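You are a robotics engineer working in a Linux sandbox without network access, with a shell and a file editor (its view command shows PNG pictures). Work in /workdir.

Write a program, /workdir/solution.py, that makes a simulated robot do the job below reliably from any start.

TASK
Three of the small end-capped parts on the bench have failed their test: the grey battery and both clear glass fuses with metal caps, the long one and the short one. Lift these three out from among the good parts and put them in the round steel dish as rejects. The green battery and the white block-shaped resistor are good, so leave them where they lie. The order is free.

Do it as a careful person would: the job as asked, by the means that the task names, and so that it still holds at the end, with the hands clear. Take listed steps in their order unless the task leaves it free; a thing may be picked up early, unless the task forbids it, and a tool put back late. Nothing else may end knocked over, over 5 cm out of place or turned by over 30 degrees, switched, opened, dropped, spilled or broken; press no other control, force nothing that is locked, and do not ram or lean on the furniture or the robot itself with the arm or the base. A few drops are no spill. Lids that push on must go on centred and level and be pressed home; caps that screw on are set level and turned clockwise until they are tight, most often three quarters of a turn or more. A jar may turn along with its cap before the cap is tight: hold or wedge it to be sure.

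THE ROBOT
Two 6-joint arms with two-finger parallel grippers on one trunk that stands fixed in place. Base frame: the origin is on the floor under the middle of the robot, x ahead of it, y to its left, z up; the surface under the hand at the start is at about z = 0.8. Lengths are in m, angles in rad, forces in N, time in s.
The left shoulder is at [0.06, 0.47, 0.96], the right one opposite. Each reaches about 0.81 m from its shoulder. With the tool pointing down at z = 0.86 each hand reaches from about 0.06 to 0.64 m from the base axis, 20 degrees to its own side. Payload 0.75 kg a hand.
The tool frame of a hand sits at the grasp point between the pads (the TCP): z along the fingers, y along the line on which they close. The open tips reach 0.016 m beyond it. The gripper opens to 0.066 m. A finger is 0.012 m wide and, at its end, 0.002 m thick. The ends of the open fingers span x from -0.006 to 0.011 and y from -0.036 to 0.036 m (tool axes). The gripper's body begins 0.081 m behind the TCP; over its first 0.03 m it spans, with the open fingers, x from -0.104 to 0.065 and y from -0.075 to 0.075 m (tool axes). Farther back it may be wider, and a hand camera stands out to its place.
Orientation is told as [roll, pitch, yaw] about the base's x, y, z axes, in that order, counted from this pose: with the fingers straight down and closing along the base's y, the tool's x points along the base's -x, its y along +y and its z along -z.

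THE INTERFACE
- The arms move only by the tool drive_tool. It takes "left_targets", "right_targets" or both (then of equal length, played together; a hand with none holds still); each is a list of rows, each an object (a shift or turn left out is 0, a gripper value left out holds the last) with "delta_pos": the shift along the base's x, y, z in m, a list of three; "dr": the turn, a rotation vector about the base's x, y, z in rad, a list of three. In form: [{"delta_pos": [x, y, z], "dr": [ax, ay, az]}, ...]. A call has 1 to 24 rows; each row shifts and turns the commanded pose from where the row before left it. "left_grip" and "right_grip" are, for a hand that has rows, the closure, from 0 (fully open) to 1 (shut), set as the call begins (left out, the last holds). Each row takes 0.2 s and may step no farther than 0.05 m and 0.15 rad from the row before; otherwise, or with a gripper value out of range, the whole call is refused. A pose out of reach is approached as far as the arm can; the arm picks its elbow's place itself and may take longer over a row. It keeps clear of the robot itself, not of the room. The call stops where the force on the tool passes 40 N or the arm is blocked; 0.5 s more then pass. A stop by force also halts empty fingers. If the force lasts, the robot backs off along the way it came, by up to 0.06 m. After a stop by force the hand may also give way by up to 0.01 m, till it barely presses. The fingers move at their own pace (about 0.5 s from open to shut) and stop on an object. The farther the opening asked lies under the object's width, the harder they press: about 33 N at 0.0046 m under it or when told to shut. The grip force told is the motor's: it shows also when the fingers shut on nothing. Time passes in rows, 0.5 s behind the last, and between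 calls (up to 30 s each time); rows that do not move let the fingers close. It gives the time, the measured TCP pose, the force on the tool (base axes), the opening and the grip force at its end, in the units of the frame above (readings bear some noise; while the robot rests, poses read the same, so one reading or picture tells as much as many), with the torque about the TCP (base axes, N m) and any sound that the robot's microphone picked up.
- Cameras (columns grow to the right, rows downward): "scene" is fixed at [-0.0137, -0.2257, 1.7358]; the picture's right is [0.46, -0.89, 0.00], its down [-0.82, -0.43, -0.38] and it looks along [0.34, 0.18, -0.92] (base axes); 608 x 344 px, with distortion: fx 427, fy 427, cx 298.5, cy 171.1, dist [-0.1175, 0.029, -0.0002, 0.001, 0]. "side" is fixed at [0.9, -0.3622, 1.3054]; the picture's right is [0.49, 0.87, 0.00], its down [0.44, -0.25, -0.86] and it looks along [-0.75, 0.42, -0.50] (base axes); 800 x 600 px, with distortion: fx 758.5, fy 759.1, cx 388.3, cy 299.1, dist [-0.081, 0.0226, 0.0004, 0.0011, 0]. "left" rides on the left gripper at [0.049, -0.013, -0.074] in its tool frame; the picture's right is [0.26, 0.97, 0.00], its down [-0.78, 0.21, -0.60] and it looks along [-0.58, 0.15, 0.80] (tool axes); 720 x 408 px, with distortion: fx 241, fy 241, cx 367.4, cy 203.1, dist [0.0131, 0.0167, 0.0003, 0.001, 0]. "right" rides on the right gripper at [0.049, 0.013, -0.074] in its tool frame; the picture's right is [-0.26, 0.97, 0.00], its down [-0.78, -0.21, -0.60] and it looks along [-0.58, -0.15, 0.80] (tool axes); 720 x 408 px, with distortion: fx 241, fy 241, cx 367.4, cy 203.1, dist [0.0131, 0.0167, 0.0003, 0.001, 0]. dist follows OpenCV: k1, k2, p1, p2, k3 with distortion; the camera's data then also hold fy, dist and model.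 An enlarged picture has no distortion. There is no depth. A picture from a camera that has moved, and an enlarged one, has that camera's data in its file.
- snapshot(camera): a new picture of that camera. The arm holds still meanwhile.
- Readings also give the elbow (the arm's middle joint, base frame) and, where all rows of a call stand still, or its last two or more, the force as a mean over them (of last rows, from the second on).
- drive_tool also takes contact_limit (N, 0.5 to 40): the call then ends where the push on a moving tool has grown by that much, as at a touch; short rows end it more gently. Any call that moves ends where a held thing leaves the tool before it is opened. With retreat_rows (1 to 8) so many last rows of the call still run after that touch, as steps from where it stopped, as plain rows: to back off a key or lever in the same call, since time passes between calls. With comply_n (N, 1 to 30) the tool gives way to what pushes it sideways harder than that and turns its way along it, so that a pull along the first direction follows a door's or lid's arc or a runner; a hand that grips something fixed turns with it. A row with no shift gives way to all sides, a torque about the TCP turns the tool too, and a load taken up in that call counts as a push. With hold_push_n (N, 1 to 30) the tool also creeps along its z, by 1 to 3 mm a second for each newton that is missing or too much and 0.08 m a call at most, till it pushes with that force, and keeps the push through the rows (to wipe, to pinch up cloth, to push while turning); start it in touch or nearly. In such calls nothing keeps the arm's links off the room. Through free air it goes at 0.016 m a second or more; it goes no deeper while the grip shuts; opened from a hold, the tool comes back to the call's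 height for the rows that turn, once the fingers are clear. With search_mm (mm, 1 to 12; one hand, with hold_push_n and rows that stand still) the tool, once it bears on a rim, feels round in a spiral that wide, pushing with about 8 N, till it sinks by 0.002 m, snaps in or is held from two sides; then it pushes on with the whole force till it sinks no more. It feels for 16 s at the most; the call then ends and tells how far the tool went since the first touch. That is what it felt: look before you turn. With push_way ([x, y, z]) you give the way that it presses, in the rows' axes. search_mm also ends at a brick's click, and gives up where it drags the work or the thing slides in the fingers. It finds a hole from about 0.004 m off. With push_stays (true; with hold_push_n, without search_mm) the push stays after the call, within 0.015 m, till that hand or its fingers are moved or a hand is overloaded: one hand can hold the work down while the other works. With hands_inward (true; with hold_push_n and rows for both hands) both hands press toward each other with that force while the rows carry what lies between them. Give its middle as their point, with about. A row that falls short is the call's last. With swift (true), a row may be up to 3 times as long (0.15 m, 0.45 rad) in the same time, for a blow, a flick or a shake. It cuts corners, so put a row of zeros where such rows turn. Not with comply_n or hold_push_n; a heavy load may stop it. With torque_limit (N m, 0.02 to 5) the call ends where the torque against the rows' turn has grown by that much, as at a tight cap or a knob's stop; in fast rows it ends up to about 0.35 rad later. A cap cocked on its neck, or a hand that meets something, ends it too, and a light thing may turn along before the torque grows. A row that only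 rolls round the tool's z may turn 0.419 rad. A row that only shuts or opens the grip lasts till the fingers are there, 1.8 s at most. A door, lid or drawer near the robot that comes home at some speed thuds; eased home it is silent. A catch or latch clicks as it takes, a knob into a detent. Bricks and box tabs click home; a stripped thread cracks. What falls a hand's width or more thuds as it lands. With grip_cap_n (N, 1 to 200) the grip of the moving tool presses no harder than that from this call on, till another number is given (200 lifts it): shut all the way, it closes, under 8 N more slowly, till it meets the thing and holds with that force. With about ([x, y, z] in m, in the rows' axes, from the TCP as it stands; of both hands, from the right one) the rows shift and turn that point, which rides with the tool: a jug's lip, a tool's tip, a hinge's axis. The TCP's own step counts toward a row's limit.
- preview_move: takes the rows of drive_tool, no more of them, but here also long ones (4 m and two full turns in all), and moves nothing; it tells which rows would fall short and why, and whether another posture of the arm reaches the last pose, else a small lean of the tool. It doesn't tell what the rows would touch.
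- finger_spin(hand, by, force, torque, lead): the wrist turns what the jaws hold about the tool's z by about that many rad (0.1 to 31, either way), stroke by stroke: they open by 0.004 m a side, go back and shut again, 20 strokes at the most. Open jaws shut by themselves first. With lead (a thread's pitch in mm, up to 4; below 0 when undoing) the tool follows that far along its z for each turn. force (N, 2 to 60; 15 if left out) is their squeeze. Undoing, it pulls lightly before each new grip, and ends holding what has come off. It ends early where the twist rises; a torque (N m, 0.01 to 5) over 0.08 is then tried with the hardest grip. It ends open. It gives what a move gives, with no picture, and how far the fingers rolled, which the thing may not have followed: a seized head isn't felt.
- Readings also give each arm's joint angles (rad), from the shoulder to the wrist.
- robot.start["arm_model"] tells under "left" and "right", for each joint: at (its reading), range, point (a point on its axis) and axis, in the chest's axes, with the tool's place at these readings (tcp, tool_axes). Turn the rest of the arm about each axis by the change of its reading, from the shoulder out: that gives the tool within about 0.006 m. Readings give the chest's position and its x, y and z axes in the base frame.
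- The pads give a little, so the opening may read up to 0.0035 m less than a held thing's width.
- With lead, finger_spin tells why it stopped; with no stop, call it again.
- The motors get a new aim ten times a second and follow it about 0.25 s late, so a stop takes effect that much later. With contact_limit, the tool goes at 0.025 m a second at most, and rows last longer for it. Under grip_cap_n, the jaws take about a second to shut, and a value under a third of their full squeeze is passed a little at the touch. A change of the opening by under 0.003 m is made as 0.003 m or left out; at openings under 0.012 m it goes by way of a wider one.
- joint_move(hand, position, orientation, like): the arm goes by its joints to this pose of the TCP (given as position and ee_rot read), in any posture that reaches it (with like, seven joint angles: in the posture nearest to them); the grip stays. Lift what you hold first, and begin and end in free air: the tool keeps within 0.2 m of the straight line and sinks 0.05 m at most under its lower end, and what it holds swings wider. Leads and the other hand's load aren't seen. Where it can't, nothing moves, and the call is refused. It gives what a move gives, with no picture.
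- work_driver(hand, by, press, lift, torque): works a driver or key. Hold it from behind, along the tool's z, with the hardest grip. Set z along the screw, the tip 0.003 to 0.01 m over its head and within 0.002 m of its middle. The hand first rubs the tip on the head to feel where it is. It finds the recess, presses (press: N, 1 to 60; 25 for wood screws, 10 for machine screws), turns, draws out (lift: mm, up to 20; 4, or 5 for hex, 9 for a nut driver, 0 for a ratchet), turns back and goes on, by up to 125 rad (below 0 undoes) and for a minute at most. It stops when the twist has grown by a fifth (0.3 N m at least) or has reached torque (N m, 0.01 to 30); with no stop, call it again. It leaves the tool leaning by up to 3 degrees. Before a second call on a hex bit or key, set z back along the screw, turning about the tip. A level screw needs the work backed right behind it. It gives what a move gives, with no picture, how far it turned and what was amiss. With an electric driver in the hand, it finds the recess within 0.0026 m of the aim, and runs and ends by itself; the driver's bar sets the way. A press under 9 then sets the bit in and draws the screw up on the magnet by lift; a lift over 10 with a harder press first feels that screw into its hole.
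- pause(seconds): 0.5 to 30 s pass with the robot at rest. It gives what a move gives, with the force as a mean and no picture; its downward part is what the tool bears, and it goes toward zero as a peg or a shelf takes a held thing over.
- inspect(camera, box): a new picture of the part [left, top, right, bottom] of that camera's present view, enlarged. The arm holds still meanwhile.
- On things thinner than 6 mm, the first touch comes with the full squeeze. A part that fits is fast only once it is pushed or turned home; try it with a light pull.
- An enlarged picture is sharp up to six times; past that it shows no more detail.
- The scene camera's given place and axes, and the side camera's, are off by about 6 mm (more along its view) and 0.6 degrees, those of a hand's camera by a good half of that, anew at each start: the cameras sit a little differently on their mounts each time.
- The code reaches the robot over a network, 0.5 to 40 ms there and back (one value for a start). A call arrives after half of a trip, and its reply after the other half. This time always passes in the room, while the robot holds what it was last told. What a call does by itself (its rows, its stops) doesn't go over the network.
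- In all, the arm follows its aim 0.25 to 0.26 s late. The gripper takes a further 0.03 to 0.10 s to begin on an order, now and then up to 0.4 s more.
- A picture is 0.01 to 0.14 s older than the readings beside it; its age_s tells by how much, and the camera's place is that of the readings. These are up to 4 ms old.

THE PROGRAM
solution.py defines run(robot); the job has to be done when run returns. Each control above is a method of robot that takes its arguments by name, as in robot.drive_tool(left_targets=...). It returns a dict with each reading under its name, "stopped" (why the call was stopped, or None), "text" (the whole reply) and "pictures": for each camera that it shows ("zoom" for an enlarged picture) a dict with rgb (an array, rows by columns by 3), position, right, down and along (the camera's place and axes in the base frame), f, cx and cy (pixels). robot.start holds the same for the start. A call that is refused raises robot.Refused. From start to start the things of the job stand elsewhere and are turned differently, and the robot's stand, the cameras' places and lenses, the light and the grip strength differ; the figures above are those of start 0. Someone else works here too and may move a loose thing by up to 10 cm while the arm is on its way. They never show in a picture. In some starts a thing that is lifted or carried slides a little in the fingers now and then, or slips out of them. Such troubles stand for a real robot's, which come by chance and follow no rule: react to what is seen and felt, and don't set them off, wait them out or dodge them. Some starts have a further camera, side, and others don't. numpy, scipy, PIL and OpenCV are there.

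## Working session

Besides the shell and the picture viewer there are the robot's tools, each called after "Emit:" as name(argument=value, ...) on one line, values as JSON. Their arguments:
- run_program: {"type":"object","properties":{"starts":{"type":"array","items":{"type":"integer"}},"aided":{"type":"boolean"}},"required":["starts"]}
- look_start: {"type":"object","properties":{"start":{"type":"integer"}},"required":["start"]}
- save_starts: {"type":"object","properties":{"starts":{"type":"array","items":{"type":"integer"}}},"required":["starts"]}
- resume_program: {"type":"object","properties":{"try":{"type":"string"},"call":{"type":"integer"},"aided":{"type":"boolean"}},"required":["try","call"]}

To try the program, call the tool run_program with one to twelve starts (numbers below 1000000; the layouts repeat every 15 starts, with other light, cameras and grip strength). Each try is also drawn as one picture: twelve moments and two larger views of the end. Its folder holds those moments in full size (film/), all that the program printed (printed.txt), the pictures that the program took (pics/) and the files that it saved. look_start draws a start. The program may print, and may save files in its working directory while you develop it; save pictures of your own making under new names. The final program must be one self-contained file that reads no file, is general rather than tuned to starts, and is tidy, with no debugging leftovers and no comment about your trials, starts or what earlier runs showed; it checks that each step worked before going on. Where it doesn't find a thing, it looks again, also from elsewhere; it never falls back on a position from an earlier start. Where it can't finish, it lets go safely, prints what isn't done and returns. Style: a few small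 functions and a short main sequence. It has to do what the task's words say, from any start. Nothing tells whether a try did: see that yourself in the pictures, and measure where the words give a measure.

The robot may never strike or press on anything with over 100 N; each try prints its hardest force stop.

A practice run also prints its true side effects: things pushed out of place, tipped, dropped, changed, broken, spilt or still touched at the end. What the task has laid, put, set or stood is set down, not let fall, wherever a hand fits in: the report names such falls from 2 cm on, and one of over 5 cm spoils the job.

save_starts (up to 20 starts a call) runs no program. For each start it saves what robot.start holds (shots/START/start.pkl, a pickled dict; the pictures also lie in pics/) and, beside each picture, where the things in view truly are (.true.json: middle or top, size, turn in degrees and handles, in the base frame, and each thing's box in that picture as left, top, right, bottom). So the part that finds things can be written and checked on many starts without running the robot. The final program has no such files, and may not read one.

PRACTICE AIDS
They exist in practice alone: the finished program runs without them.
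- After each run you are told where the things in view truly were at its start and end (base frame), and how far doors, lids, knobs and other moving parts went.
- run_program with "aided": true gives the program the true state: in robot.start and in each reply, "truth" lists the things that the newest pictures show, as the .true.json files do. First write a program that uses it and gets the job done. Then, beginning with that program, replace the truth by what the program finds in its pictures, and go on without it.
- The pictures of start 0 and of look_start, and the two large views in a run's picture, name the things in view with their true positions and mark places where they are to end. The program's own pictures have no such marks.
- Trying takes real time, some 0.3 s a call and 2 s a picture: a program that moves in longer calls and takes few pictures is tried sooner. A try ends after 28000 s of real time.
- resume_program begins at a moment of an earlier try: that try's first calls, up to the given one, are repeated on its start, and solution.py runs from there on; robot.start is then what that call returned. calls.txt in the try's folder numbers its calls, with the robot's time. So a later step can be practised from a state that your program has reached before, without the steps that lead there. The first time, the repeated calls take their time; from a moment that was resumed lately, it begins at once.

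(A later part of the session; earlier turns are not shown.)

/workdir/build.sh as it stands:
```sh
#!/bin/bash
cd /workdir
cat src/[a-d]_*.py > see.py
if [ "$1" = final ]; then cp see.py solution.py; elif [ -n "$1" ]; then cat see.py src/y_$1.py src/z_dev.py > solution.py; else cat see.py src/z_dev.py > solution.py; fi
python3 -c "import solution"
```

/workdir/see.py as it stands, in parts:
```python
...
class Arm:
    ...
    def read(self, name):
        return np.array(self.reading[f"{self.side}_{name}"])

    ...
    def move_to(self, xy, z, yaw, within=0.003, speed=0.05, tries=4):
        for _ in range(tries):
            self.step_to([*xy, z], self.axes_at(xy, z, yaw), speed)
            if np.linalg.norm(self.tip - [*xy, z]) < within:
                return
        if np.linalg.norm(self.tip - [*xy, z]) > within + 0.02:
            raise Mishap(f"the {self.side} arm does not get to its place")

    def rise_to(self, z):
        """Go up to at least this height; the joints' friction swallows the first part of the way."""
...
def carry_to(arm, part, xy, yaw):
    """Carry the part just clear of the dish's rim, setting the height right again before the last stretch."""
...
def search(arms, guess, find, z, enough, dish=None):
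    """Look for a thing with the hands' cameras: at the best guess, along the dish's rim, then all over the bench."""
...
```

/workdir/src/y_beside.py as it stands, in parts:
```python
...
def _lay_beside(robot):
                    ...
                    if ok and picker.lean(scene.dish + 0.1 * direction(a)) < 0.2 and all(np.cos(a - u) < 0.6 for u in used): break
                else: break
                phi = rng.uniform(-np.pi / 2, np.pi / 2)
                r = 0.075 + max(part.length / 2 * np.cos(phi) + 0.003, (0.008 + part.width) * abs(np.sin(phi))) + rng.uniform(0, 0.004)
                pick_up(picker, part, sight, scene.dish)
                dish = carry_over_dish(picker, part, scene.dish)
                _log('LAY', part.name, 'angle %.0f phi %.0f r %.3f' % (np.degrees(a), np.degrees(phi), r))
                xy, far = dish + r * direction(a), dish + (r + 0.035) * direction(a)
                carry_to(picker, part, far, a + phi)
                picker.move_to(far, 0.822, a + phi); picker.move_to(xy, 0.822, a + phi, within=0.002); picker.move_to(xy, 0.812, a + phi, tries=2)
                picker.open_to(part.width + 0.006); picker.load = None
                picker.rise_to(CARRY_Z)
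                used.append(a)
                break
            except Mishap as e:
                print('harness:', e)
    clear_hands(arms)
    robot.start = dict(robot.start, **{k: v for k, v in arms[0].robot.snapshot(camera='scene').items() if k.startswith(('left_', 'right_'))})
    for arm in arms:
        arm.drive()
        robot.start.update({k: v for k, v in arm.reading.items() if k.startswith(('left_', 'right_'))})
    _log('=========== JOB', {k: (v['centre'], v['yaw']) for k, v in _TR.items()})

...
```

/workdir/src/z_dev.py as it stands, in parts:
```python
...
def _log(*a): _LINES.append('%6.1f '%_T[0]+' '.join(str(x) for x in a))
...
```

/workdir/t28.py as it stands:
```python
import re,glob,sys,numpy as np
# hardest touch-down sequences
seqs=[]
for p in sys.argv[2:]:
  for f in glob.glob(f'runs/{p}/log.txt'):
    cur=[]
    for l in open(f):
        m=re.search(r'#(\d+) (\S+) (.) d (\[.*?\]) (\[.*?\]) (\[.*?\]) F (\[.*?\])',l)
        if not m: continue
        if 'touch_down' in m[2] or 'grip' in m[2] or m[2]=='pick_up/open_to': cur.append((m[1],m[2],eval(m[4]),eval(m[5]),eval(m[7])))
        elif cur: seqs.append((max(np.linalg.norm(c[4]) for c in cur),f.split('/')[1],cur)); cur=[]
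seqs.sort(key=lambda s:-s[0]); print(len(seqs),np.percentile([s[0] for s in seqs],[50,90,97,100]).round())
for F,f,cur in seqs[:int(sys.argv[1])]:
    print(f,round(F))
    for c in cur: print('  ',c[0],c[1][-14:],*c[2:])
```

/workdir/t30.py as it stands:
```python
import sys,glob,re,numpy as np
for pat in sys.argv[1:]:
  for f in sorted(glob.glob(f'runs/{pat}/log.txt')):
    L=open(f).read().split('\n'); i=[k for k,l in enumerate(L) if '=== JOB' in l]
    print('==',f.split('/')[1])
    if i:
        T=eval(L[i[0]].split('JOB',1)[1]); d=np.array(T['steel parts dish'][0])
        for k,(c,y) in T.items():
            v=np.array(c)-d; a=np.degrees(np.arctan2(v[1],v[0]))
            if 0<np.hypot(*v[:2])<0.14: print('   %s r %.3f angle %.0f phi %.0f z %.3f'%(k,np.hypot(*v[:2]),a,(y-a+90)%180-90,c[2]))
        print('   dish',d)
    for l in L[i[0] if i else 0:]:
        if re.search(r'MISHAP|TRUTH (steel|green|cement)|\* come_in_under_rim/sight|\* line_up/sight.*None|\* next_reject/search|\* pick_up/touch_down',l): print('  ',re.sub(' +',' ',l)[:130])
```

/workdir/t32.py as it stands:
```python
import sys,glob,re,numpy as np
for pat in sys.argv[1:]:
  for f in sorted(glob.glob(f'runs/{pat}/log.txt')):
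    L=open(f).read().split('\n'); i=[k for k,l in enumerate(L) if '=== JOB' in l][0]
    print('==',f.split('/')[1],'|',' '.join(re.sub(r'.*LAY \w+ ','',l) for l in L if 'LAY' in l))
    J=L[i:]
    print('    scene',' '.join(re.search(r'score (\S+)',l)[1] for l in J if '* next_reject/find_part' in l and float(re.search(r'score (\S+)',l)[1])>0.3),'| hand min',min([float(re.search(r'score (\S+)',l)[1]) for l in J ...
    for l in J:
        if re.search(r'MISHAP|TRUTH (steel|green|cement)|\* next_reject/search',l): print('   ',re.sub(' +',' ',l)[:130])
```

```bash
cd /workdir && python3 t32.py '026_*'
```

```text
== 026_start1 | battery [0.436 0.319] gap 0.031 fuse [0.326 0.374] gap 0.021 fuse [0.465 0.188] gap 0.016
    scene 0.98 0.87 0.69 0.89 0.70 0.94 0.69 0.70 | hand min 0.83 | F 28
     216.7 ! MISHAP the long fuse is not where it was seen
== 026_start10 | battery [ 0.305 -0.012] gap 0.014 fuse [0.266 0.037] gap 0.028 fuse [ 0.44  -0.037] gap 0.027
    scene 0.94 0.74 0.91 0.41 0.73 0.90 0.42 0.90 0.41 | hand min 0.96 | F 25
== 026_start11 | battery [0.485 0.234] gap 0.021 fuse [ 0.281 -0.022] gap 0.022
    scene 0.98 0.85 0.86 0.95 0.85 0.86 0.86 0.86 0.88 0.86 0.86 | hand min 0.95 | F 27
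== 026_start13 | battery [0.303 0.154] gap 0.019 fuse [0.427 0.115] gap 0.039 fuse [0.547 0.105] gap 0.016
    scene 0.98 1.00 0.90 0.95 1.00 0.92 0.94 1.00 0.91 1.00 0.91 0.80 0.92 0.91 0.79 | hand min 0.87 | F 28
     241.7 ! MISHAP right arm: stopped in row 5 (right hand): the held thing left the tool; the commanded pose is now the measured one
== 026_start3 | battery [ 0.341 -0.045] gap 0.019 fuse [ 0.449 -0.171] gap 0.018 fuse [ 0.433 -0.194] gap 0.015
    scene 0.99 0.99 0.99 0.99 0.99 0.31 0.99 | hand min 0.95 | F 22
== 026_start5 | battery [0.421 0.09 ] gap 0.023 fuse [ 0.453 -0.004] gap 0.019 fuse [ 0.515 -0.058] gap 0.022
    scene 0.96 0.90 0.99 0.93 0.89 0.99 0.92 0.88 0.99 0.90 0.99 0.99 1.00 | hand min 0.79 | F 29
     253.3 ! MISHAP right arm: stopped in row 6 (right hand): the held thing left the tool; the commanded pose is now the measured one
     356.0 ! MISHAP right arm: stopped in row 1 (right hand): the held thing left the tool; the commanded pose is now the measured one
     389.6 ! MISHAP the fingers missed the short fuse
== 026_start6 | battery [0.297 0.338] gap 0.016 fuse [0.296 0.15 ] gap 0.031 fuse [0.454 0.06 ] gap 0.079
    scene 0.97 0.86 1.00 0.94 0.86 1.00 0.84 1.00 0.79 1.00 1.00 0.73 | hand min 0.96 | F 27
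== 026_start9 | battery [ 0.524 -0.03 ] gap 0.014 fuse [ 0.494 -0.048] gap 0.017 fuse [ 0.581 -0.209] gap 0.019
    scene 0.97 0.93 1.00 0.94 1.00 1.00 | hand min 0.79 | F 30
```

```bash
cd /workdir && cat > t33.py <<'E'
import sys,glob,re,numpy as np
n=0;picks=0
for f in sorted(glob.glob('runs/*/log.txt')):
    if int(f.split('/')[1][:3])<7: continue
    L=open(f).read().split('\n'); T={}; tg=0; n+=1
    for i,l in enumerate(L):
        m=re.search(r'TRUTH (.*?) (\[.*?\])',l)
        if m: T[m[1]]=np.array(eval(m[2]))
        if re.search(r'#\d+ (pick_up/)?grip ',l): tg=float(l.split()[0]); picks+=1; T0=dict(T)
        m=re.search(r'#(\d+) (\S+) (.) d (\[.*?\]) (\[.*?\])',l)
        if m and 'held thing' in l or 'slipped out' in l and 'MISHAP' in l:
            if not m: print(f,l); continue
            p=np.array(eval(m[5])); T2=dict(T)
            for l2 in L[i:]:
                m2=re.search(r'TRUTH (.*?) (\[.*?\])',l2)
                if m2: T2[m2[1]]=np.array(eval(m2[2]))
                if 'next_reject/find_part' in l2 or ' * find_part' in l2: break
            k=min((np.linalg.norm(T[k][:2]-p[:2]),k) for k in T if 'grey' in k or 'fuse' in k)[1]
            print(f.split('/')[1],m[2],k,'dt %.1f'%(float(l.split()[0])-tg),'tcp',p.round(3),'from pick %.3f'%np.linalg.norm(T0[k][:2]-p[:2]),'lands',T2[k],'rolled %.3f'%np.linalg.norm(T2[k][:2]-p[:2]),'r %.3f'%np.linalg.norm(T2[k][:2]-T2['steel parts dish'][:2]))
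print(n,'runs',picks,'picks')
E
python3 t33.py
```

```text
Traceback (most recent call last):
  File "/workdir/t33.py", line 19, in <module>
    print(f.split('/')[1],m[2],k,'dt %.1f'%(float(l.split()[0])-tg),'tcp',p.round(3),'from pick %.3f'%np.linalg.norm(T0[k][:2]-p[:2]),'lands',T2[k],'rolled %.3f'%np.linalg.norm(T2[k][:2]-p[:2]),'r %.3f'%np.linalg.norm(T2[k][:2]-T2['steel parts dish'][:2]))
                                                                                                                     ^^
NameError: name 'T0' is not defined. Did you mean: 'T'?
```

```bash
cd /workdir && sed -i "s|if re.search(r'#\\\\d+ (pick_up/)?grip ',l)|if re.search(r'#\\\\d+ ((pick_up/)?grip\|pick_up/open_to\|pick_up) ',l)|; s/T={}; tg=0;/T={}; T0=T; tg=0;/" t33.py && python3 t33.py
```

```text
007_start10 pick_up/rise_to grey penlight cell dt 3.2 tcp [ 0.33  -0.018  0.862] from pick 0.003 lands [ 0.332 -0.034  0.807] rolled 0.016 r 0.228
008_start27 pick_up/rise_to grey penlight cell dt 3.0 tcp [0.329 0.208 0.864] from pick 0.012 lands [0.321 0.202 0.807] rolled 0.010 r 0.290
008_start29 carry_over_dish/carry_to grey penlight cell dt 5.2 tcp [0.315 0.273 0.886] from pick 0.079 lands [0.313 0.29  0.807] rolled 0.017 r 0.344
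008_start29 pick_up/rise_to grey penlight cell dt 7.0 tcp [0.312 0.299 0.873] from pick 0.005 lands [0.312 0.294 0.807] rolled 0.005 r 0.348
009_start30 set_down/touch_down short glass fuse dt 13.0 tcp [0.265 0.001 0.822] from pick 0.235 lands [ 0.257 -0.002  0.803] rolled 0.009 r 0.215
015_start533 pick_up/rise_to grey penlight cell dt 3.1 tcp [ 0.339 -0.025  0.857] from pick 0.007 lands [ 0.335 -0.035  0.807] rolled 0.011 r 0.315
015_start533 park/rise_to grey penlight cell dt 4.5 tcp [ 0.338 -0.027  0.857] from pick 0.006 lands [ 0.335 -0.035  0.807] rolled 0.009 r 0.315
022_start11 set_down/carry_to grey penlight cell dt 5.7 tcp [0.398 0.105 0.889] from pick 0.098 lands [0.404 0.119 0.807] rolled 0.015 r 0.196
022_start11 pick_up/rise_to grey penlight cell dt 2.6 tcp [0.307 0.02  0.862] from pick 0.001 lands [0.304 0.012 0.807] rolled 0.009 r 0.127
022_start5 pick_up/rise_to grey penlight cell dt 2.4 tcp [0.363 0.136 0.863] from pick 0.008 lands [0.362 0.141 0.807] rolled 0.005 r 0.361
025_start4 pick_up/rise_to grey penlight cell dt 2.2 tcp [0.444 0.263 0.862] from pick 0.005 lands [0.446 0.277 0.807] rolled 0.014 r 0.384
026_start13 pick_up/rise_to grey penlight cell dt 2.4 tcp [0.307 0.02  0.857] from pick 0.007 lands [0.305 0.011 0.807] rolled 0.009 r 0.135
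026_start5 pick_up/rise_to grey penlight cell dt 2.3 tcp [ 0.36  -0.023  0.855] from pick 0.005 lands [ 0.355 -0.025  0.807] rolled 0.005 r 0.199
026_start5 set_down/touch_down long glass fuse dt 14.8 tcp [ 0.397 -0.192  0.835] from pick 0.198 lands [ 0.394 -0.192  0.817] rolled 0.003 r 0.028
53 runs 254 picks
```

```bash
cd /workdir && python3 - <<'E'
p='src/y_beside.py'; s=open(p).read()
s=s.replace("""                carry_to(picker, part, far, a + phi)
""","""                picker.rise_to(0.89); picker.move_to(far, 0.89, a + phi, speed=0.1)
""").replace("picker.move_to(far, 0.822, a + phi); picker.move_to(xy, 0.822, a + phi, within=0.002); picker.move_to(xy, 0.812, a + phi, tries=2)",
"picker.move_to(far, 0.813, a + phi); picker.move_to(xy, 0.813, a + phi, within=0.002)")
s=s.replace("            except Mishap as e:\n                print('harness:', e)","            except Mishap as e:\n                _log('harness:', e)")
open(p,'w').write(s)
E
./build.sh beside
```

```text
(no output)
```

Emit:
run_program(starts=[7,10,3,5], aided=true)

```text
start 7: the program ran to its end; ended at 323 s after 394 calls; force stops 0; side effects: none; picture: runs/027_start7/film.png
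truly, at the start (base frame, m): grey penlight cell middle [0.337, -0.02, 0.807], turned -1.0 degrees; steel parts dish middle [0.323, -0.299, 0.821], turned 149.0 degrees; long glass fuse middle [0.269, -0.066, 0.803], turned 17.0 degrees; short glass fuse middle [0.436, -0.131, 0.803], turned -141.0 degrees; green penlight cell middle [0.478, 0.046, 0.807], turned -154.0 degrees; cement power resistor middle [0.414, 0.138, 0.804], turned 138.0 degrees; calculator clear key middle [0.541, -0.091, 0.816], slid to -0.0 (shut 0.0, open 0.002); calculator zero key middle [0.541, -0.114, 0.816], slid to -0.0 (shut 0.0, open 0.002); pen click button middle [0.541, 0.101, 0.804], slid to -0.0 (shut 0.0, open 0.006); black meter lead plug middle [0.606, -0.337, 0.84], turned -90.0 degrees; red meter lead plug middle [0.606, -0.363, 0.84], turned -90.0 degrees; calculator equals key middle [0.541, -0.137, 0.816], slid to -0.0 (shut 0.0, open 0.002); calculator one key middle [0.564, -0.091, 0.816], slid to -0.0 (shut 0.0, open 0.002); calculator two key middle [0.564, -0.114, 0.816], slid to -0.0 (shut 0.0, open 0.002); calculator plus key middle [0.541, -0.16, 0.816], slid to -0.0 (shut 0.0, open 0.002); calculator three key middle [0.564, -0.137, 0.816], slid to -0.0 (shut 0.0, open 0.002)
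truly, at the end (base frame, m): grey penlight cell middle [0.296, -0.338, 0.821], turned 24.0 degrees; steel parts dish middle [0.293, -0.323, 0.821], turned 147.0 degrees; long glass fuse middle [0.324, -0.37, 0.817], turned -147.0 degrees; short glass fuse middle [0.282, -0.304, 0.817], turned -149.0 degrees; green penlight cell middle [0.478, 0.046, 0.807], turned -154.0 degrees; cement power resistor middle [0.414, 0.138, 0.804], turned 138.0 degrees; red meter lead middle [0.619, -0.542, 0.806]; black meter lead middle [0.626, -0.544, 0.806]; pliers middle [0.63, 0.762, 0.808], turned -10.0 degrees; red meter lead plug middle [0.606, -0.363, 0.84], turned -90.0 degrees; red supply lead middle [0.611, 0.388, 0.814]
truly, parts that move: calculator clear key slides from 0 (shut) to 2 (open) mm: -0 at the start, -0 to -0 on the way, -0 at the end; calculator zero key slides from 0 (shut) to 2 (open) mm: -0 at the start, -0 to -0 on the way, -0 at the end; pen click button slides from 0 (shut) to 6 (open) mm: -0 at the start, -0 to -0 on the way, -0 at the end; calculator equals key slides from 0 (shut) to 2 (open) mm: -0 at the start, -0 to -0 on the way, -0 at the end; calculator one key slides from 0 (shut) to 2 (open) mm: -0 at the start, -0 to -0 on the way, -0 at the end; calculator two key slides from 0 (shut) to 2 (open) mm: -0 at the start, -0 to -0 on the way, -0 at the end; calculator plus key slides from 0 (shut) to 2 (open) mm: -0 at the start, -0 to -0 on the way, -0 at the end; calculator three key slides from 0 (shut) to 2 (open) mm: -0 at the start, -0 to -0 on the way, -0 at the end
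The grey battery and both fuses lie in the dish.

start 10: the program ran to its end; ended at 349 s after 403 calls; force stops 0; side effects: none; picture: runs/027_start10/film.png
truly, at the start (base frame, m): grey penlight cell middle [0.325, -0.013, 0.807], turned 22.0 degrees; steel parts dish middle [0.275, -0.255, 0.821], turned 86.0 degrees; long glass fuse middle [0.238, -0.008, 0.803], turned 156.0 degrees; short glass fuse middle [0.422, -0.099, 0.803], turned 33.0 degrees; green penlight cell middle [0.448, 0.034, 0.807], turned 3.0 degrees; cement power resistor middle [0.398, 0.176, 0.804], turned 95.0 degrees; red meter lead plug middle [0.556, -0.313, 0.84], turned -90.0 degrees; black meter lead plug middle [0.556, -0.287, 0.84], turned -90.0 degrees; calculator clear key middle [0.491, -0.041, 0.816], slid to -0.0 (shut 0.0, open 0.002); multimeter selector middle [0.61, -0.3, 0.838], turned to 0.0 degrees (shut 0.0, open 120.0); calculator zero key middle [0.491, -0.064, 0.816], slid to -0.0 (shut 0.0, open 0.002); calculator equals key middle [0.491, -0.087, 0.816], slid to -0.0 (shut 0.0, open 0.002); red meter lead middle [0.57, -0.492, 0.806]; calculator one key middle [0.514, -0.041, 0.816], slid to -0.0 (shut 0.0, open 0.002); black meter lead middle [0.576, -0.494, 0.806]; calculator plus key middle [0.491, -0.11, 0.816], slid to -0.0 (shut 0.0, open 0.002)
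truly, at the end (base frame, m): grey penlight cell middle [0.245, -0.275, 0.821], turned 43.0 degrees; steel parts dish middle [0.251, -0.299, 0.821], turned 87.0 degrees; long glass fuse middle [0.268, -0.303, 0.817], turned -140.0 degrees; short glass fuse middle [0.216, -0.253, 0.817], turned 39.0 degrees; green penlight cell middle [0.448, 0.034, 0.807], turned 3.0 degrees; cement power resistor middle [0.398, 0.176, 0.804], turned 95.0 degrees; red meter lead middle [0.57, -0.492, 0.806]; black meter lead middle [0.576, -0.494, 0.806]; red supply lead middle [0.561, 0.438, 0.814]; pliers middle [0.58, 0.812, 0.808], turned -10.0 degrees; black supply lead middle [0.595, 0.404, 0.815]; red meter lead plug middle [0.556, -0.313, 0.84], turned -90.0 degrees
truly, parts that move: calculator clear key slides from 0 (shut) to 2 (open) mm: -0 at the start, -0 to -0 on the way, -0 at the end; multimeter selector turns from 0 (shut) to 120 (open) degrees: 0 at the start, 0 to 0 on the way, 0 at the end; calculator zero key slides from 0 (shut) to 2 (open) mm: -0 at the start, -0 to -0 on the way, -0 at the end; calculator equals key slides from 0 (shut) to 2 (open) mm: -0 at the start, -0 to -0 on the way, -0 at the end; calculator one key slides from 0 (shut) to 2 (open) mm: -0 at the start, -0 to -0 on the way, -0 at the end; calculator plus key slides from 0 (shut) to 2 (open) mm: -0 at the start, -0 to -0 on the way, -0 at the end; calculator minus key slides from 0 (shut) to 2 (open) mm: -0 at the start, -0 to -0 on the way, -0 at the end; calculator two key slides from 0 (shut) to 2 (open) mm: -0 at the start, -0 to -0 on the way, -0 at the end
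The grey battery and both fuses lie in the dish.

start 3: the program ran to its end; ended at 358 s after 415 calls; force stops 0; side effects: none; picture: runs/027_start3/film.png
truly, at the start (base frame, m): grey penlight cell middle [0.262, -0.041, 0.807], turned 72.0 degrees; steel parts dish middle [0.35, -0.339, 0.821], turned -102.0 degrees; long glass fuse middle [0.387, -0.233, 0.803], turned -3.0 degrees; short glass fuse middle [0.372, -0.185, 0.803], turned 137.0 degrees; green penlight cell middle [0.494, -0.18, 0.807], turned 73.0 degrees; cement power resistor middle [0.37, 0.029, 0.804], turned -131.0 degrees; red supply lead middle [0.611, 0.388, 0.814]; black supply lead middle [0.645, 0.354, 0.815]; red meter lead plug middle [0.606, -0.363, 0.84], turned -90.0 degrees; black meter lead plug middle [0.606, -0.337, 0.84], turned -90.0 degrees; black supply lead plug middle [0.784, 0.463, 0.874], turned -90.0 degrees; red supply lead plug middle [0.784, 0.497, 0.874], turned -90.0 degrees; red lead alligator clip middle [0.588, 0.173, 0.803], turned -104.0 degrees; pliers middle [0.63, 0.762, 0.808], turned -10.0 degrees; supply output switch middle [0.794, 0.41, 0.87], turned to 10.0 degrees (shut -10.0, open 10.0); calculator plus key middle [0.541, -0.16, 0.816], slid to -0.0 (shut 0.0, open 0.002)
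truly, at the end (base frame, m): grey penlight cell middle [0.361, -0.369, 0.821], turned 27.0 degrees; steel parts dish middle [0.361, -0.363, 0.821], turned -99.0 degrees; long glass fuse middle [0.425, -0.393, 0.803], turned -68.0 degrees; short glass fuse middle [0.35, -0.333, 0.817], turned -152.0 degrees; green penlight cell middle [0.494, -0.18, 0.807], turned 73.0 degrees; cement power resistor middle [0.37, 0.029, 0.804], turned -131.0 degrees; red meter lead middle [0.62, -0.542, 0.806]; black meter lead middle [0.626, -0.544, 0.806]; pliers middle [0.63, 0.762, 0.808], turned -10.0 degrees; red meter probe middle [0.646, -0.54, 0.806], turned -90.0 degrees; red meter lead plug middle [0.606, -0.363, 0.84], turned -90.0 degrees; red supply lead middle [0.611, 0.388, 0.814]; black meter probe middle [0.646, -0.485, 0.806], turned -90.0 degrees
truly, parts that move: supply output switch turns from -10 (shut) to 10 (open) degrees: 10 at the start, 10 to 10 on the way, 10 at the end; calculator plus key slides from 0 (shut) to 2 (open) mm: -0 at the start, -0 to -0 on the way, -0 at the end; calculator clear key slides from 0 (shut) to 2 (open) mm: -0 at the start, -0 to -0 on the way, -0 at the end; calculator zero key slides from 0 (shut) to 2 (open) mm: -0 at the start, -0 to -0 on the way, -0 at the end; calculator equals key slides from 0 (shut) to 2 (open) mm: -0 at the start, -0 to -0 on the way, -0 at the end; calculator one key slides from 0 (shut) to 2 (open) mm: -0 at the start, -0 to -0 on the way, -0 at the end; calculator two key slides from 0 (shut) to 2 (open) mm: -0 at the start, -0 to -0 on the way, -0 at the end; calculator three key slides from 0 (shut) to 2 (open) mm: -0 at the start, -0 to -0 on the way, -0 at the end
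Not done: not seen to arrive in the dish: long fuse.

start 5: the program ran to its end; ended at 451 s after 513 calls; force stops 0; side effects: none; picture: runs/027_start5/film.png
truly, at the start (base frame, m): grey penlight cell middle [0.366, 0.125, 0.807], turned 28.0 degrees; steel parts dish middle [0.407, -0.217, 0.821], turned -179.0 degrees; long glass fuse middle [0.368, -0.035, 0.803], turned 93.0 degrees; short glass fuse middle [0.424, -0.087, 0.803], turned 2.0 degrees; green penlight cell middle [0.458, -0.045, 0.807], turned -179.0 degrees; cement power resistor middle [0.464, 0.057, 0.804], turned 4.0 degrees; pen click button middle [0.591, 0.051, 0.804], slid to -0.0 (shut 0.0, open 0.006); red lead alligator clip middle [0.638, 0.123, 0.803], turned -104.0 degrees; calculator plus key middle [0.591, -0.21, 0.816], slid to -0.0 (shut 0.0, open 0.002); calculator equals key middle [0.591, -0.187, 0.816], slid to -0.0 (shut 0.0, open 0.002); calculator zero key middle [0.591, -0.164, 0.816], slid to -0.0 (shut 0.0, open 0.002); ballpoint pen middle [0.658, 0.066, 0.811], turned -167.0 degrees; calculator clear key middle [0.591, -0.141, 0.816], slid to -0.0 (shut 0.0, open 0.002); calculator minus key middle [0.614, -0.21, 0.816], slid to -0.0 (shut 0.0, open 0.002); red lead clip jaw middle [0.657, 0.112, 0.804], turned to -0.0 degrees (shut 0.0, open 21.0); calculator three key middle [0.614, -0.187, 0.816], slid to -0.0 (shut 0.0, open 0.002)
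truly, at the end (base frame, m): grey penlight cell middle [0.412, -0.265, 0.821], turned 24.0 degrees; steel parts dish middle [0.398, -0.244, 0.821], turned 180.0 degrees; long glass fuse middle [0.391, -0.228, 0.817], turned 34.0 degrees; short glass fuse middle [0.397, -0.309, 0.803], turned 102.0 degrees; green penlight cell middle [0.458, -0.045, 0.807], turned -179.0 degrees; cement power resistor middle [0.464, 0.057, 0.804], turned 4.0 degrees; red meter lead middle [0.669, -0.592, 0.806]; black meter lead middle [0.676, -0.594, 0.806]; pliers middle [0.68, 0.712, 0.808], turned -10.0 degrees
truly, parts that move: pen click button slides from 0 (shut) to 6 (open) mm: -0 at the start, -0 to -0 on the way, -0 at the end; calculator plus key slides from 0 (shut) to 2 (open) mm: -0 at the start, -0 to -0 on the way, -0 at the end; calculator equals key slides from 0 (shut) to 2 (open) mm: -0 at the start, -0 to -0 on the way, -0 at the end; calculator zero key slides from 0 (shut) to 2 (open) mm: -0 at the start, -0 to -0 on the way, -0 at the end; calculator clear key slides from 0 (shut) to 2 (open) mm: -0 at the start, -0 to -0 on the way, -0 at the end; calculator minus key slides from 0 (shut) to 2 (open) mm: -0 at the start, -0 to -0 on the way, -0 at the end; red lead clip jaw turns from 0 (shut) to 21 (open) degrees: -0 at the start, -0 to -0 on the way, -0 at the end; calculator three key slides from 0 (shut) to 2 (open) mm: -0 at the start, -0 to -0 on the way, -0 at the end
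Not done: not seen to arrive in the dish: short fuse.
```

```bash
cd /workdir && python3 t30.py '027_*'
```

```text
== 027_start10
   grey penlight cell r 0.103 angle 31 phi 60 z 0.807
   long glass fuse r 0.086 angle -49 phi -84 z 0.803
   short glass fuse r 0.093 angle 111 phi -88 z 0.803
   dish [ 0.279 -0.265  0.821]
    173.0 * come_in_under_rim/sight_from_hand grey battery xy [0.3702, -0.217] yaw 96 score 0.96 tip [0.3825, -0.1971, 0.8741]
    182.3 TRUTH steel parts dish [0.267, -0.274, 0.821] 85.0 0
    196.2 * pick_up/touch_down True tip [0.3679, -0.2137, 0.8001]
    227.5 * come_in_under_rim/sight_from_hand long fuse xy [0.3376, -0.3344] yaw 48 score 1.00 tip [0.3515, -0.3511, 0.8732]
    233.8 TRUTH steel parts dish [0.254, -0.262, 0.821] 85.0 0
    235.5 TRUTH steel parts dish [0.25, -0.258, 0.821] 86.0 0
    246.2 * pick_up/touch_down True tip [0.3372, -0.3308, 0.8001]
    305.6 * next_reject/search xy [0.2536, -0.1814] yaw 24 score 0.97
    312.0 * come_in_under_rim/sight_from_hand short fuse xy [0.2516, -0.181] yaw 24 score 0.90 tip [0.2541, -0.1502, 0.8734]
    317.2 TRUTH steel parts dish [0.25, -0.292, 0.821] 88.0 0
    318.9 TRUTH steel parts dish [0.251, -0.298, 0.821] 87.0 0
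    328.3 * pick_up/touch_down True tip [0.2474, -0.179, 0.8002]
== 027_start3
   grey penlight cell r 0.111 angle 44 phi 31 z 0.807
   long glass fuse r 0.091 angle -33 phi -35 z 0.803
   short glass fuse r 0.088 angle 124 phi -62 z 0.803
   dish [ 0.349 -0.343  0.821]
    179.0 * come_in_under_rim/sight_from_hand grey battery xy [0.4246, -0.261] yaw 72 score 0.96 tip [0.4619, -0.2455, 0.874]
    199.3 * pick_up/touch_down True tip [0.4243, -0.2648, 0.8016]
    230.8 * come_in_under_rim/sight_from_hand short fuse xy [0.2916, -0.2652] yaw 54 score 0.99 tip [0.29, -0.2419, 0.873]
    236.9 TRUTH steel parts dish [0.357, -0.356, 0.821] -101.0 0
    238.6 TRUTH steel parts dish [0.361, -0.362, 0.821] -100.0 0
    248.9 * pick_up/touch_down True tip [0.2975, -0.2668, 0.8018]
    355.9 * next_reject/search None
== 027_start5
   grey penlight cell r 0.105 angle 120 phi 40 z 0.807
   long glass fuse r 0.100 angle 9 phi -43 z 0.803
   short glass fuse r 0.085 angle -99 phi 21 z 0.803
   dish [ 0.41  -0.225  0.821]
    255.8 * come_in_under_rim/sight_from_hand grey battery xy [0.3622, -0.137] yaw 168 score 0.90 tip [0.3397, -0.1135, 0.874]
    260.9 TRUTH steel parts dish [0.417, -0.236, 0.821] -178.0 0
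    262.7 TRUTH steel parts dish [0.419, -0.24, 0.821] -177.0 0
    276.4 * pick_up/touch_down True tip [0.3582, -0.1345, 0.799]
    309.9 * come_in_under_rim/sight_from_hand long fuse xy [0.5104, -0.2144] yaw 150 score 0.84 tip [0.5357, -0.2052, 0.8758]
    318.9 TRUTH steel parts dish [0.401, -0.243, 0.821] 179.0 0
    320.6 TRUTH steel parts dish [0.398, -0.243, 0.821] 180.0 0
    333.8 * pick_up/touch_down True tip [0.5083, -0.2086, 0.7994]
    448.8 * next_reject/search None
== 027_start7
   grey penlight cell r 0.098 angle -60 phi 40 z 0.807
   long glass fuse r 0.103 angle 27 phi 70 z 0.803
   short glass fuse r 0.095 angle 78 phi -83 z 0.803
   dish [ 0.317 -0.309  0.821]
    172.6 * come_in_under_rim/sight_from_hand long fuse xy [0.4128, -0.2664] yaw 102 score 0.99 tip [0.4363, -0.2539, 0.8756]
    178.3 TRUTH steel parts dish [0.304, -0.313, 0.821] 147.0 0
    190.8 * pick_up/touch_down True tip [0.4102, -0.2602, 0.7991]
    227.6 * come_in_under_rim/sight_from_hand short fuse xy [0.3412, -0.2188] yaw 0 score 0.99 tip [0.3431, -0.199, 0.8718]
    234.2 TRUTH steel parts dish [0.3, -0.325, 0.821] 147.0 0
    235.9 TRUTH steel parts dish [0.299, -0.328, 0.821] 145.0 0
    246.8 * pick_up/touch_down True tip [0.3368, -0.2176, 0.7992]
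    278.1 * next_reject/search xy [0.3688, -0.4016] yaw 168 score 0.56
    283.0 * come_in_under_rim/sight_from_hand grey battery xy [0.367, -0.4018] yaw 168 score 0.61 tip [0.3899, -0.4233, 0.8757]
    288.4 TRUTH steel parts dish [0.294, -0.325, 0.821] 145.0 0
    293.4 * line_up/sight_from_hand grey battery None tip [0.3664, -0.402, 0.8243]
    300.7 * pick_up/touch_down True tip [0.3676, -0.4015, 0.8002]
```

```bash
cd /workdir && awk '$1>304 && $1<349' runs/027_start10/log.txt | grep "spot\|find_dish\|carry_to\|TRUTH\|set_down" | sed 's/  */ /g; s/ q \[[^]]*\]//; s/ F \[.*//' | cut -c1-150
```

```text
 305.6 * move_part/spot_in_dish short fuse [-0.0204, 0.022] tip [0.2952, -0.6073, 1.0381]
 317.2 TRUTH grey penlight cell [0.244, -0.269, 0.821] 44.0 57
 317.2 TRUTH steel parts dish [0.25, -0.292, 0.821] 88.0 0
 317.2 TRUTH long glass fuse [0.268, -0.298, 0.817] -139.0 63
 318.9 TRUTH grey penlight cell [0.245, -0.274, 0.821] 43.0 65
 318.9 TRUTH steel parts dish [0.251, -0.298, 0.821] 87.0 0
 318.9 TRUTH long glass fuse [0.268, -0.302, 0.817] -140.0 73
 331.3 TRUTH short glass fuse [0.242, -0.181, 0.855] 21.0 47
 333.0 TRUTH short glass fuse [0.244, -0.179, 0.866] 21.0 48
 333.7 TRUTH short glass fuse [0.23, -0.274, 0.87] 45.0 50
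 335.5 #376 carry_over_dish/carry_to r d [-17.0, -100.5, -3.1] [0.2356, -0.2729, 0.8836] [0.021, -0.005, 0.834]
 335.5 TRUTH short glass fuse [0.229, -0.28, 0.864] 45.0 49
 336.3 #377 carry_over_dish/carry_to r d [-1.7, -5.1, -7.6] [0.235, -0.2787, 0.8776] [0.005, -0.007, 0.836]
 336.3 * carry_over_dish/find_dish xy [0.2612, -0.2996] yaw 0 score 0.43
 336.3 TRUTH short glass fuse [0.239, -0.313, 0.862] 38.0 48
 337.3 #379 carry_over_dish/carry_to r d [10.2, -34.5, -1.6] [0.2445, -0.3117, 0.8758] [-0.004, -0.002, 0.71]
 337.3 * carry_over_dish/find_dish xy [0.2592, -0.3016] yaw 0 score 0.43
 337.3 TRUTH short glass fuse [0.235, -0.283, 0.863] 43.0 49
 338.2 #381 set_down/carry_to r d [-3.0, 35.0, 0.2] [0.2405, -0.2812, 0.8773] [-0.002, -0.009, 0.808]
 338.2 TRUTH short glass fuse [0.239, -0.275, 0.835] 44.0 48
 339.6 #382 move_part/set_down r d [1.0, 4.5, -33.3] [0.2443, -0.2735, 0.8483] [-0.002, -0.01, 0.819]
 339.6 TRUTH short glass fuse [0.236, -0.278, 0.83] 43.0 49
 340.3 #383 move_part/set_down r d [-2.8, -3.2, -4.3] [0.2415, -0.2758, 0.8441] [0.007, 0.0, 0.818]
 341.2 #384 set_down/touch_down r d [-0.0, -0.4, -5.0] [0.2424, -0.2752, 0.8439] [0.0, -0.005, 0.815]
 342.7 * set_down/touch_down False tip [0.2374, -0.2807, 0.8279]
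 342.7 TRUTH short glass fuse [0.216, -0.253, 0.817] 39.0 63
 343.6 #387 set_down/open_to r d [0.0, 0.0, 0.0] [0.2398, -0.2781, 0.8439] [-0.002, 0.015, 0.815]
 344.7 #388 set_down/rise_to r d [0.0, 0.0, 34.0] [0.2374, -0.2803, 0.8726] [-0.002, 0.035, 0.817]
 348.4 * survey/find_dish xy [0.2504, -0.3024] yaw 0 score 0.72
```

```bash
cd /workdir && ./build.sh final && cp solution.py final_v3.py && cp -r src src_v3 && awk 'length>120{print FILENAME": "FNR": "length}' solution.py; wc -l solution.py; python3 -m pyflakes solution.py 2>&1 | head -3; python3 - <<'E'
import ast,re
s=open('/workdir/solution.py').read()
names=[n.name for n in ast.walk(ast.parse(s)) if isinstance(n,ast.FunctionDef)]+re.findall(r'\b[A-Z][A-Z_]{3,}\b',s)
print('used once:',sorted({n for n in names if len(re.findall(r'\b'+n+r'\b',s))<2}))
E
diff final_v2.py solution.py
```

```text
694 solution.py
python3.13: No module named pyflakes
used once: ['MORPH_BLACKHAT', 'MORPH_ELLIPSE']
35c35
< MAX_OPENING, GRIP_FORCE, MAX_PUSH = 0.066, 18, 24
---
> MAX_OPENING, GRIP_FORCE, MAX_PUSH, MAX_FORCE = 0.066, 18, 24, 31
289a290,297
> def heading(way):
>     return np.arctan2(way[1], way[0])
> 
> 
> def direction(angle):
>     return np.array([np.cos(angle), np.sin(angle)])
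> 
> 
320c328
<         return np.arctan2(*(xy - self.shoulder)[::-1])
---
>         return heading(xy - self.shoulder)
371a380
>         surface += abs(axes[2, 1]) * self.read("opening") / 2       # leaning, one finger lands before the other
376c385,386
<             self.step_to([*(xy + self.tip[:2]) / 2, height - step], axes, 0.025)
---
>             aim = self.tip[:2] if pending else (xy + self.tip[:2]) / 2
>             self.step_to([*aim, height - step], axes, 0.025)
383c393,394
<             if landed or self.push > MAX_PUSH or pending > 0.03 or self.tip[2] < surface - 0.012:
---
>             strained = self.push > MAX_PUSH or np.linalg.norm(self.read("wrist_force")) > MAX_FORCE
>             if landed or strained or pending > 0.03 or self.tip[2] < surface - 0.012:
442c453,471
< def line_up(arm, part, sight):
---
> def come_in_under_rim(arm, part, sight, dish, height):
>     """Reach a part right beside the dish, whose rim hides it and is in the way of the widening fingers.
> 
>     The hand looks along the rim from farther out, sinks there and comes in level, easing the dish aside if need be.
>     """
>     angle = heading(sight.xy - dish)
>     outward = direction(angle)
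>     arm.move_to(sight.xy + 0.03 * outward, HOVER_Z, angle + np.pi / 2, within=0.03, speed=0.17)
>     arm.move_to(sight.xy + 0.03 * outward, CARRY_Z + 0.015, angle + np.pi / 2)
>     sight = sight_from_hand(arm, part, sight.xy, 0.04)
>     if sight is None:
>         raise Mishap(f"the {part.name} is not beside the dish")
>     arm.open_to(part.width + 0.02)
>     for out, z in (0.03, CARRY_Z), (0.03, height + 0.004), (-0.014, height + 0.004):
>         arm.move_to(sight.xy + out * outward, z, sight.yaw, speed=0.04, tries=3)
>     return sight
> 
> 
> def line_up(arm, part, sight, dish):
444a474,475
>     heights = (lowest,) * 3
>     beside_dish = np.linalg.norm(sight.xy - dish) < DISH_RIM_RADIUS + 0.044
446,447c477,482
<     arm.move_to(sight.xy, HOVER_Z, sight.yaw, within=0.03, speed=0.17)
<     for height in (CARRY_Z + 0.015, CARRY_Z + 0.015, lowest + 0.02, lowest, lowest, lowest):
---
>     if beside_dish:
>         sight = come_in_under_rim(arm, part, sight, dish, lowest)
>     else:
>         arm.move_to(sight.xy, HOVER_Z, sight.yaw, within=0.03, speed=0.17)
>         heights = (CARRY_Z + 0.015, CARRY_Z + 0.015, lowest + 0.02, *heights)
>     for height in heights:
449,450c484,485
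<         sight = sight_from_hand(arm, part, sight.xy, 0.06 if height > CARRY_Z else 0.02)
<         if sight is None:
---
>         seen = sight_from_hand(arm, part, sight.xy, 0.06 if height > CARRY_Z else 0.02)
>         if not (seen or beside_dish):
451a487
>         sight = seen or sight
478c514
< def pick_up(arm, part, sight):
---
> def pick_up(arm, part, sight, dish):
480c516
<     sight = line_up(arm, part, sight)
---
>     sight = line_up(arm, part, sight, dish)
518c554
<         carry_to(arm, part, dish - 0.025 * np.array([np.cos(bearing), np.sin(bearing)]), bearing)
---
>         carry_to(arm, part, dish - 0.025 * direction(bearing), bearing)
566,567c602,603
<         leans = picker.lean(sight.xy, BENCH_Z), placer.lean(dish)
<         return leans[0] * (1 + 4 * across) + 0.5 * leans[1] + 0.6 * (picker is not placer) + 9 * (max(leans) > MAX_LEAN)
---
>         leans = np.array([picker.lean(sight.xy, BENCH_Z), placer.lean(dish)])
>         return leans @ (1 + 4 * across, 0.5) + 0.6 * (picker is not placer) + 9 * (leans > MAX_LEAN).sum()
571,573c607,612
< def search(arms, guess, find, z, enough):
<     """Look for a thing with the hands' cameras, first at the best guess and then all over the bench."""
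<     for xy in (np.clip(guess, SEARCH_PLACES.min(0), SEARCH_PLACES.max(0)), *SEARCH_PLACES):
---
> def search(arms, guess, find, z, enough, dish=None):
>     """Look for a thing with the hands' cameras: at the best guess, along the dish's rim, then all over the bench."""
>     round_dish = [] if dish is None else [(dish + 0.125 * direction(angle), angle + np.pi / 2)
>                                           for angle in np.radians(np.arange(-180, 180, 45))]
>     guess = np.clip(guess, SEARCH_PLACES.min(0), SEARCH_PLACES.max(0))
>     for xy, yaw in (guess, 0.0), *round_dish, *((xy, 0.0) for xy in SEARCH_PLACES):
578c617
<             arm.move_to(xy, HOVER_Z, 0.0, within=0.03, speed=0.17)
---
>             arm.move_to(xy, HOVER_Z, yaw, within=0.03, speed=0.17)
609c648,649
<         sight = search(arms, sights[part].xy, lambda view: find_part(view, part), BENCH_Z + part.width / 2, PART_SCORE)
---
>         sight = search(arms, sights[part].xy, lambda view: find_part(view, part), BENCH_Z + part.width / 2,
>                        PART_SCORE, scene.dish)
620c660
<         pick_up(picker, part, sight)
---
>         pick_up(picker, part, sight, scene.dish)
625c665
<         pick_up(picker, part, sight)
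---
>         pick_up(picker, part, sight, scene.dish)
```

```bash
cd /workdir && awk '$1>378 && $1<390' runs/026_start5/log.txt | grep -v find_part | sed 's/  */ /g; s/ q \[[^]]*\]//' | cut -c1-160; echo ...; awk '$1>400' runs/026_start5/log.txt | grep "pick_up/touch_down [TF]"; for g in '00[89]' '01[56]' '02[5-7]'; do echo $g $(cat runs/${g}_*/log.txt | grep -c "\* .*touch_down [TF]") $(cat runs/${g}_*/log.txt | grep -c "MISHAP the fingers"); done; python3 t28.py 0 '02[67]_*'
```

```text
 378.3 #452 pick_up/line_up r d [-1.1, -1.5, -7.0] [0.5166, -0.0625, 0.8481] [0.124, -0.274, 0.299] F [-13.3, -11.8, 1.4] op 0.0231 0.1 
 379.0 #453 pick_up/line_up r d [1.1, 0.4, 3.3] [0.5172, -0.062, 0.8501] [0.122, -0.272, 0.3] F [-17.9, -17.1, -1.2] op 0.0231 0.0 
 379.0 * line_up/sight_from_hand short fuse xy [0.5172, -0.058] yaw 18 score 0.99 tip [0.517, -0.06, 0.8337]
 380.0 #455 pick_up/line_up r d [0.2, 2.0, -18.7] [0.5188, -0.0607, 0.8337] [0.122, -0.272, 0.3] F [-1.2, -1.2, 4.2] op 0.0231 0.1 
 380.0 * line_up/sight_from_hand short fuse xy [0.5168, -0.0576] yaw 18 score 0.99 tip [0.5186, -0.0587, 0.8173]
 381.0 #457 pick_up/touch_down r d [-0.8, 0.6, -5.0] [0.517, -0.0603, 0.8261] [0.121, -0.263, 0.3] F [-16.0, -15.6, -0.1] op 0.0231 0.1 
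 381.8 #458 pick_up/touch_down r d [0.1, 0.4, -3.0] [0.5168, -0.0604, 0.8232] [0.119, -0.258, 0.3] F [-16.0, -15.0, 1.7] op 0.0231 0.1 
 382.5 #459 pick_up/touch_down r d [0.1, 0.4, -3.0] [0.5163, -0.0607, 0.8194] [0.117, -0.255, 0.3] F [-15.7, -14.4, 4.1] op 0.0231 0.0 
 383.3 #460 pick_up/touch_down r d [0.4, 0.6, -3.0] [0.517, -0.0579, 0.8184] [0.12, -0.267, 0.291] F [-2.6, -2.7, 4.4] op 0.0231 0.0 
 384.1 #461 pick_up/touch_down r d [0.1, 0.0, -3.0] [0.5177, -0.0566, 0.818] [0.124, -0.272, 0.295] F [-1.0, -0.9, 5.5] op 0.0228 0.1 
 384.8 #462 pick_up/touch_down r d [0.1, 0.1, -3.0] [0.5178, -0.0566, 0.8179] [0.124, -0.269, 0.302] F [-16.6, -14.9, 4.7] op 0.0231 0.0 
 385.5 #463 pick_up/touch_down r d [0.1, 0.1, -3.0] [0.5181, -0.0564, 0.8178] [0.12, -0.26, 0.302] F [-20.3, -18.5, 8.6] op 0.0231 0.7 
 386.5 #464 touch_down/ease_off r d [0.0, 0.0, 12.4] [0.5167, -0.0573, 0.818] [0.114, -0.248, 0.304] F [-16.2, -15.0, 0.3] op 0.0231 0.1 
 386.5 * pick_up/touch_down True tip [0.5162, -0.0556, 0.8016]
 386.5 * pick_up/sight_from_hand short fuse xy [0.5176, -0.056] yaw 18 score 0.98 tip [0.5162, -0.0556, 0.8016]
 386.5 TRUTH short glass fuse [0.519, -0.056, 0.803] 9.0 6
 387.9 #466 grip/open_to r d [0.0, 0.0, 0.0] [0.5174, -0.0564, 0.8209] [0.117, -0.25, 0.298] F [-7.9, -7.4, 2.6] op 0.0003 1.1 
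 388.6 #467 pick_up/grip r d [0.0, 0.0, 0.0] [0.5174, -0.0563, 0.8209] [0.117, -0.25, 0.298] F [-6.9, -6.1, 3.1] op 0.0003 1.0 
 389.6 #468 grip/open_to r d [0.0, 0.0, 0.0] [0.5173, -0.0564, 0.8207] [0.115, -0.25, 0.299] F [6.0, 5.4, 3.6] op 0.0231 0.0 
 389.6 ! MISHAP the fingers missed the short fuse
...
 423.0 * pick_up/touch_down True tip [0.5169, -0.0543, 0.8017]
00[89] 96 0
01[56] 62 1
02[5-7] 212 4
151 [18. 26. 27. 30.]
```

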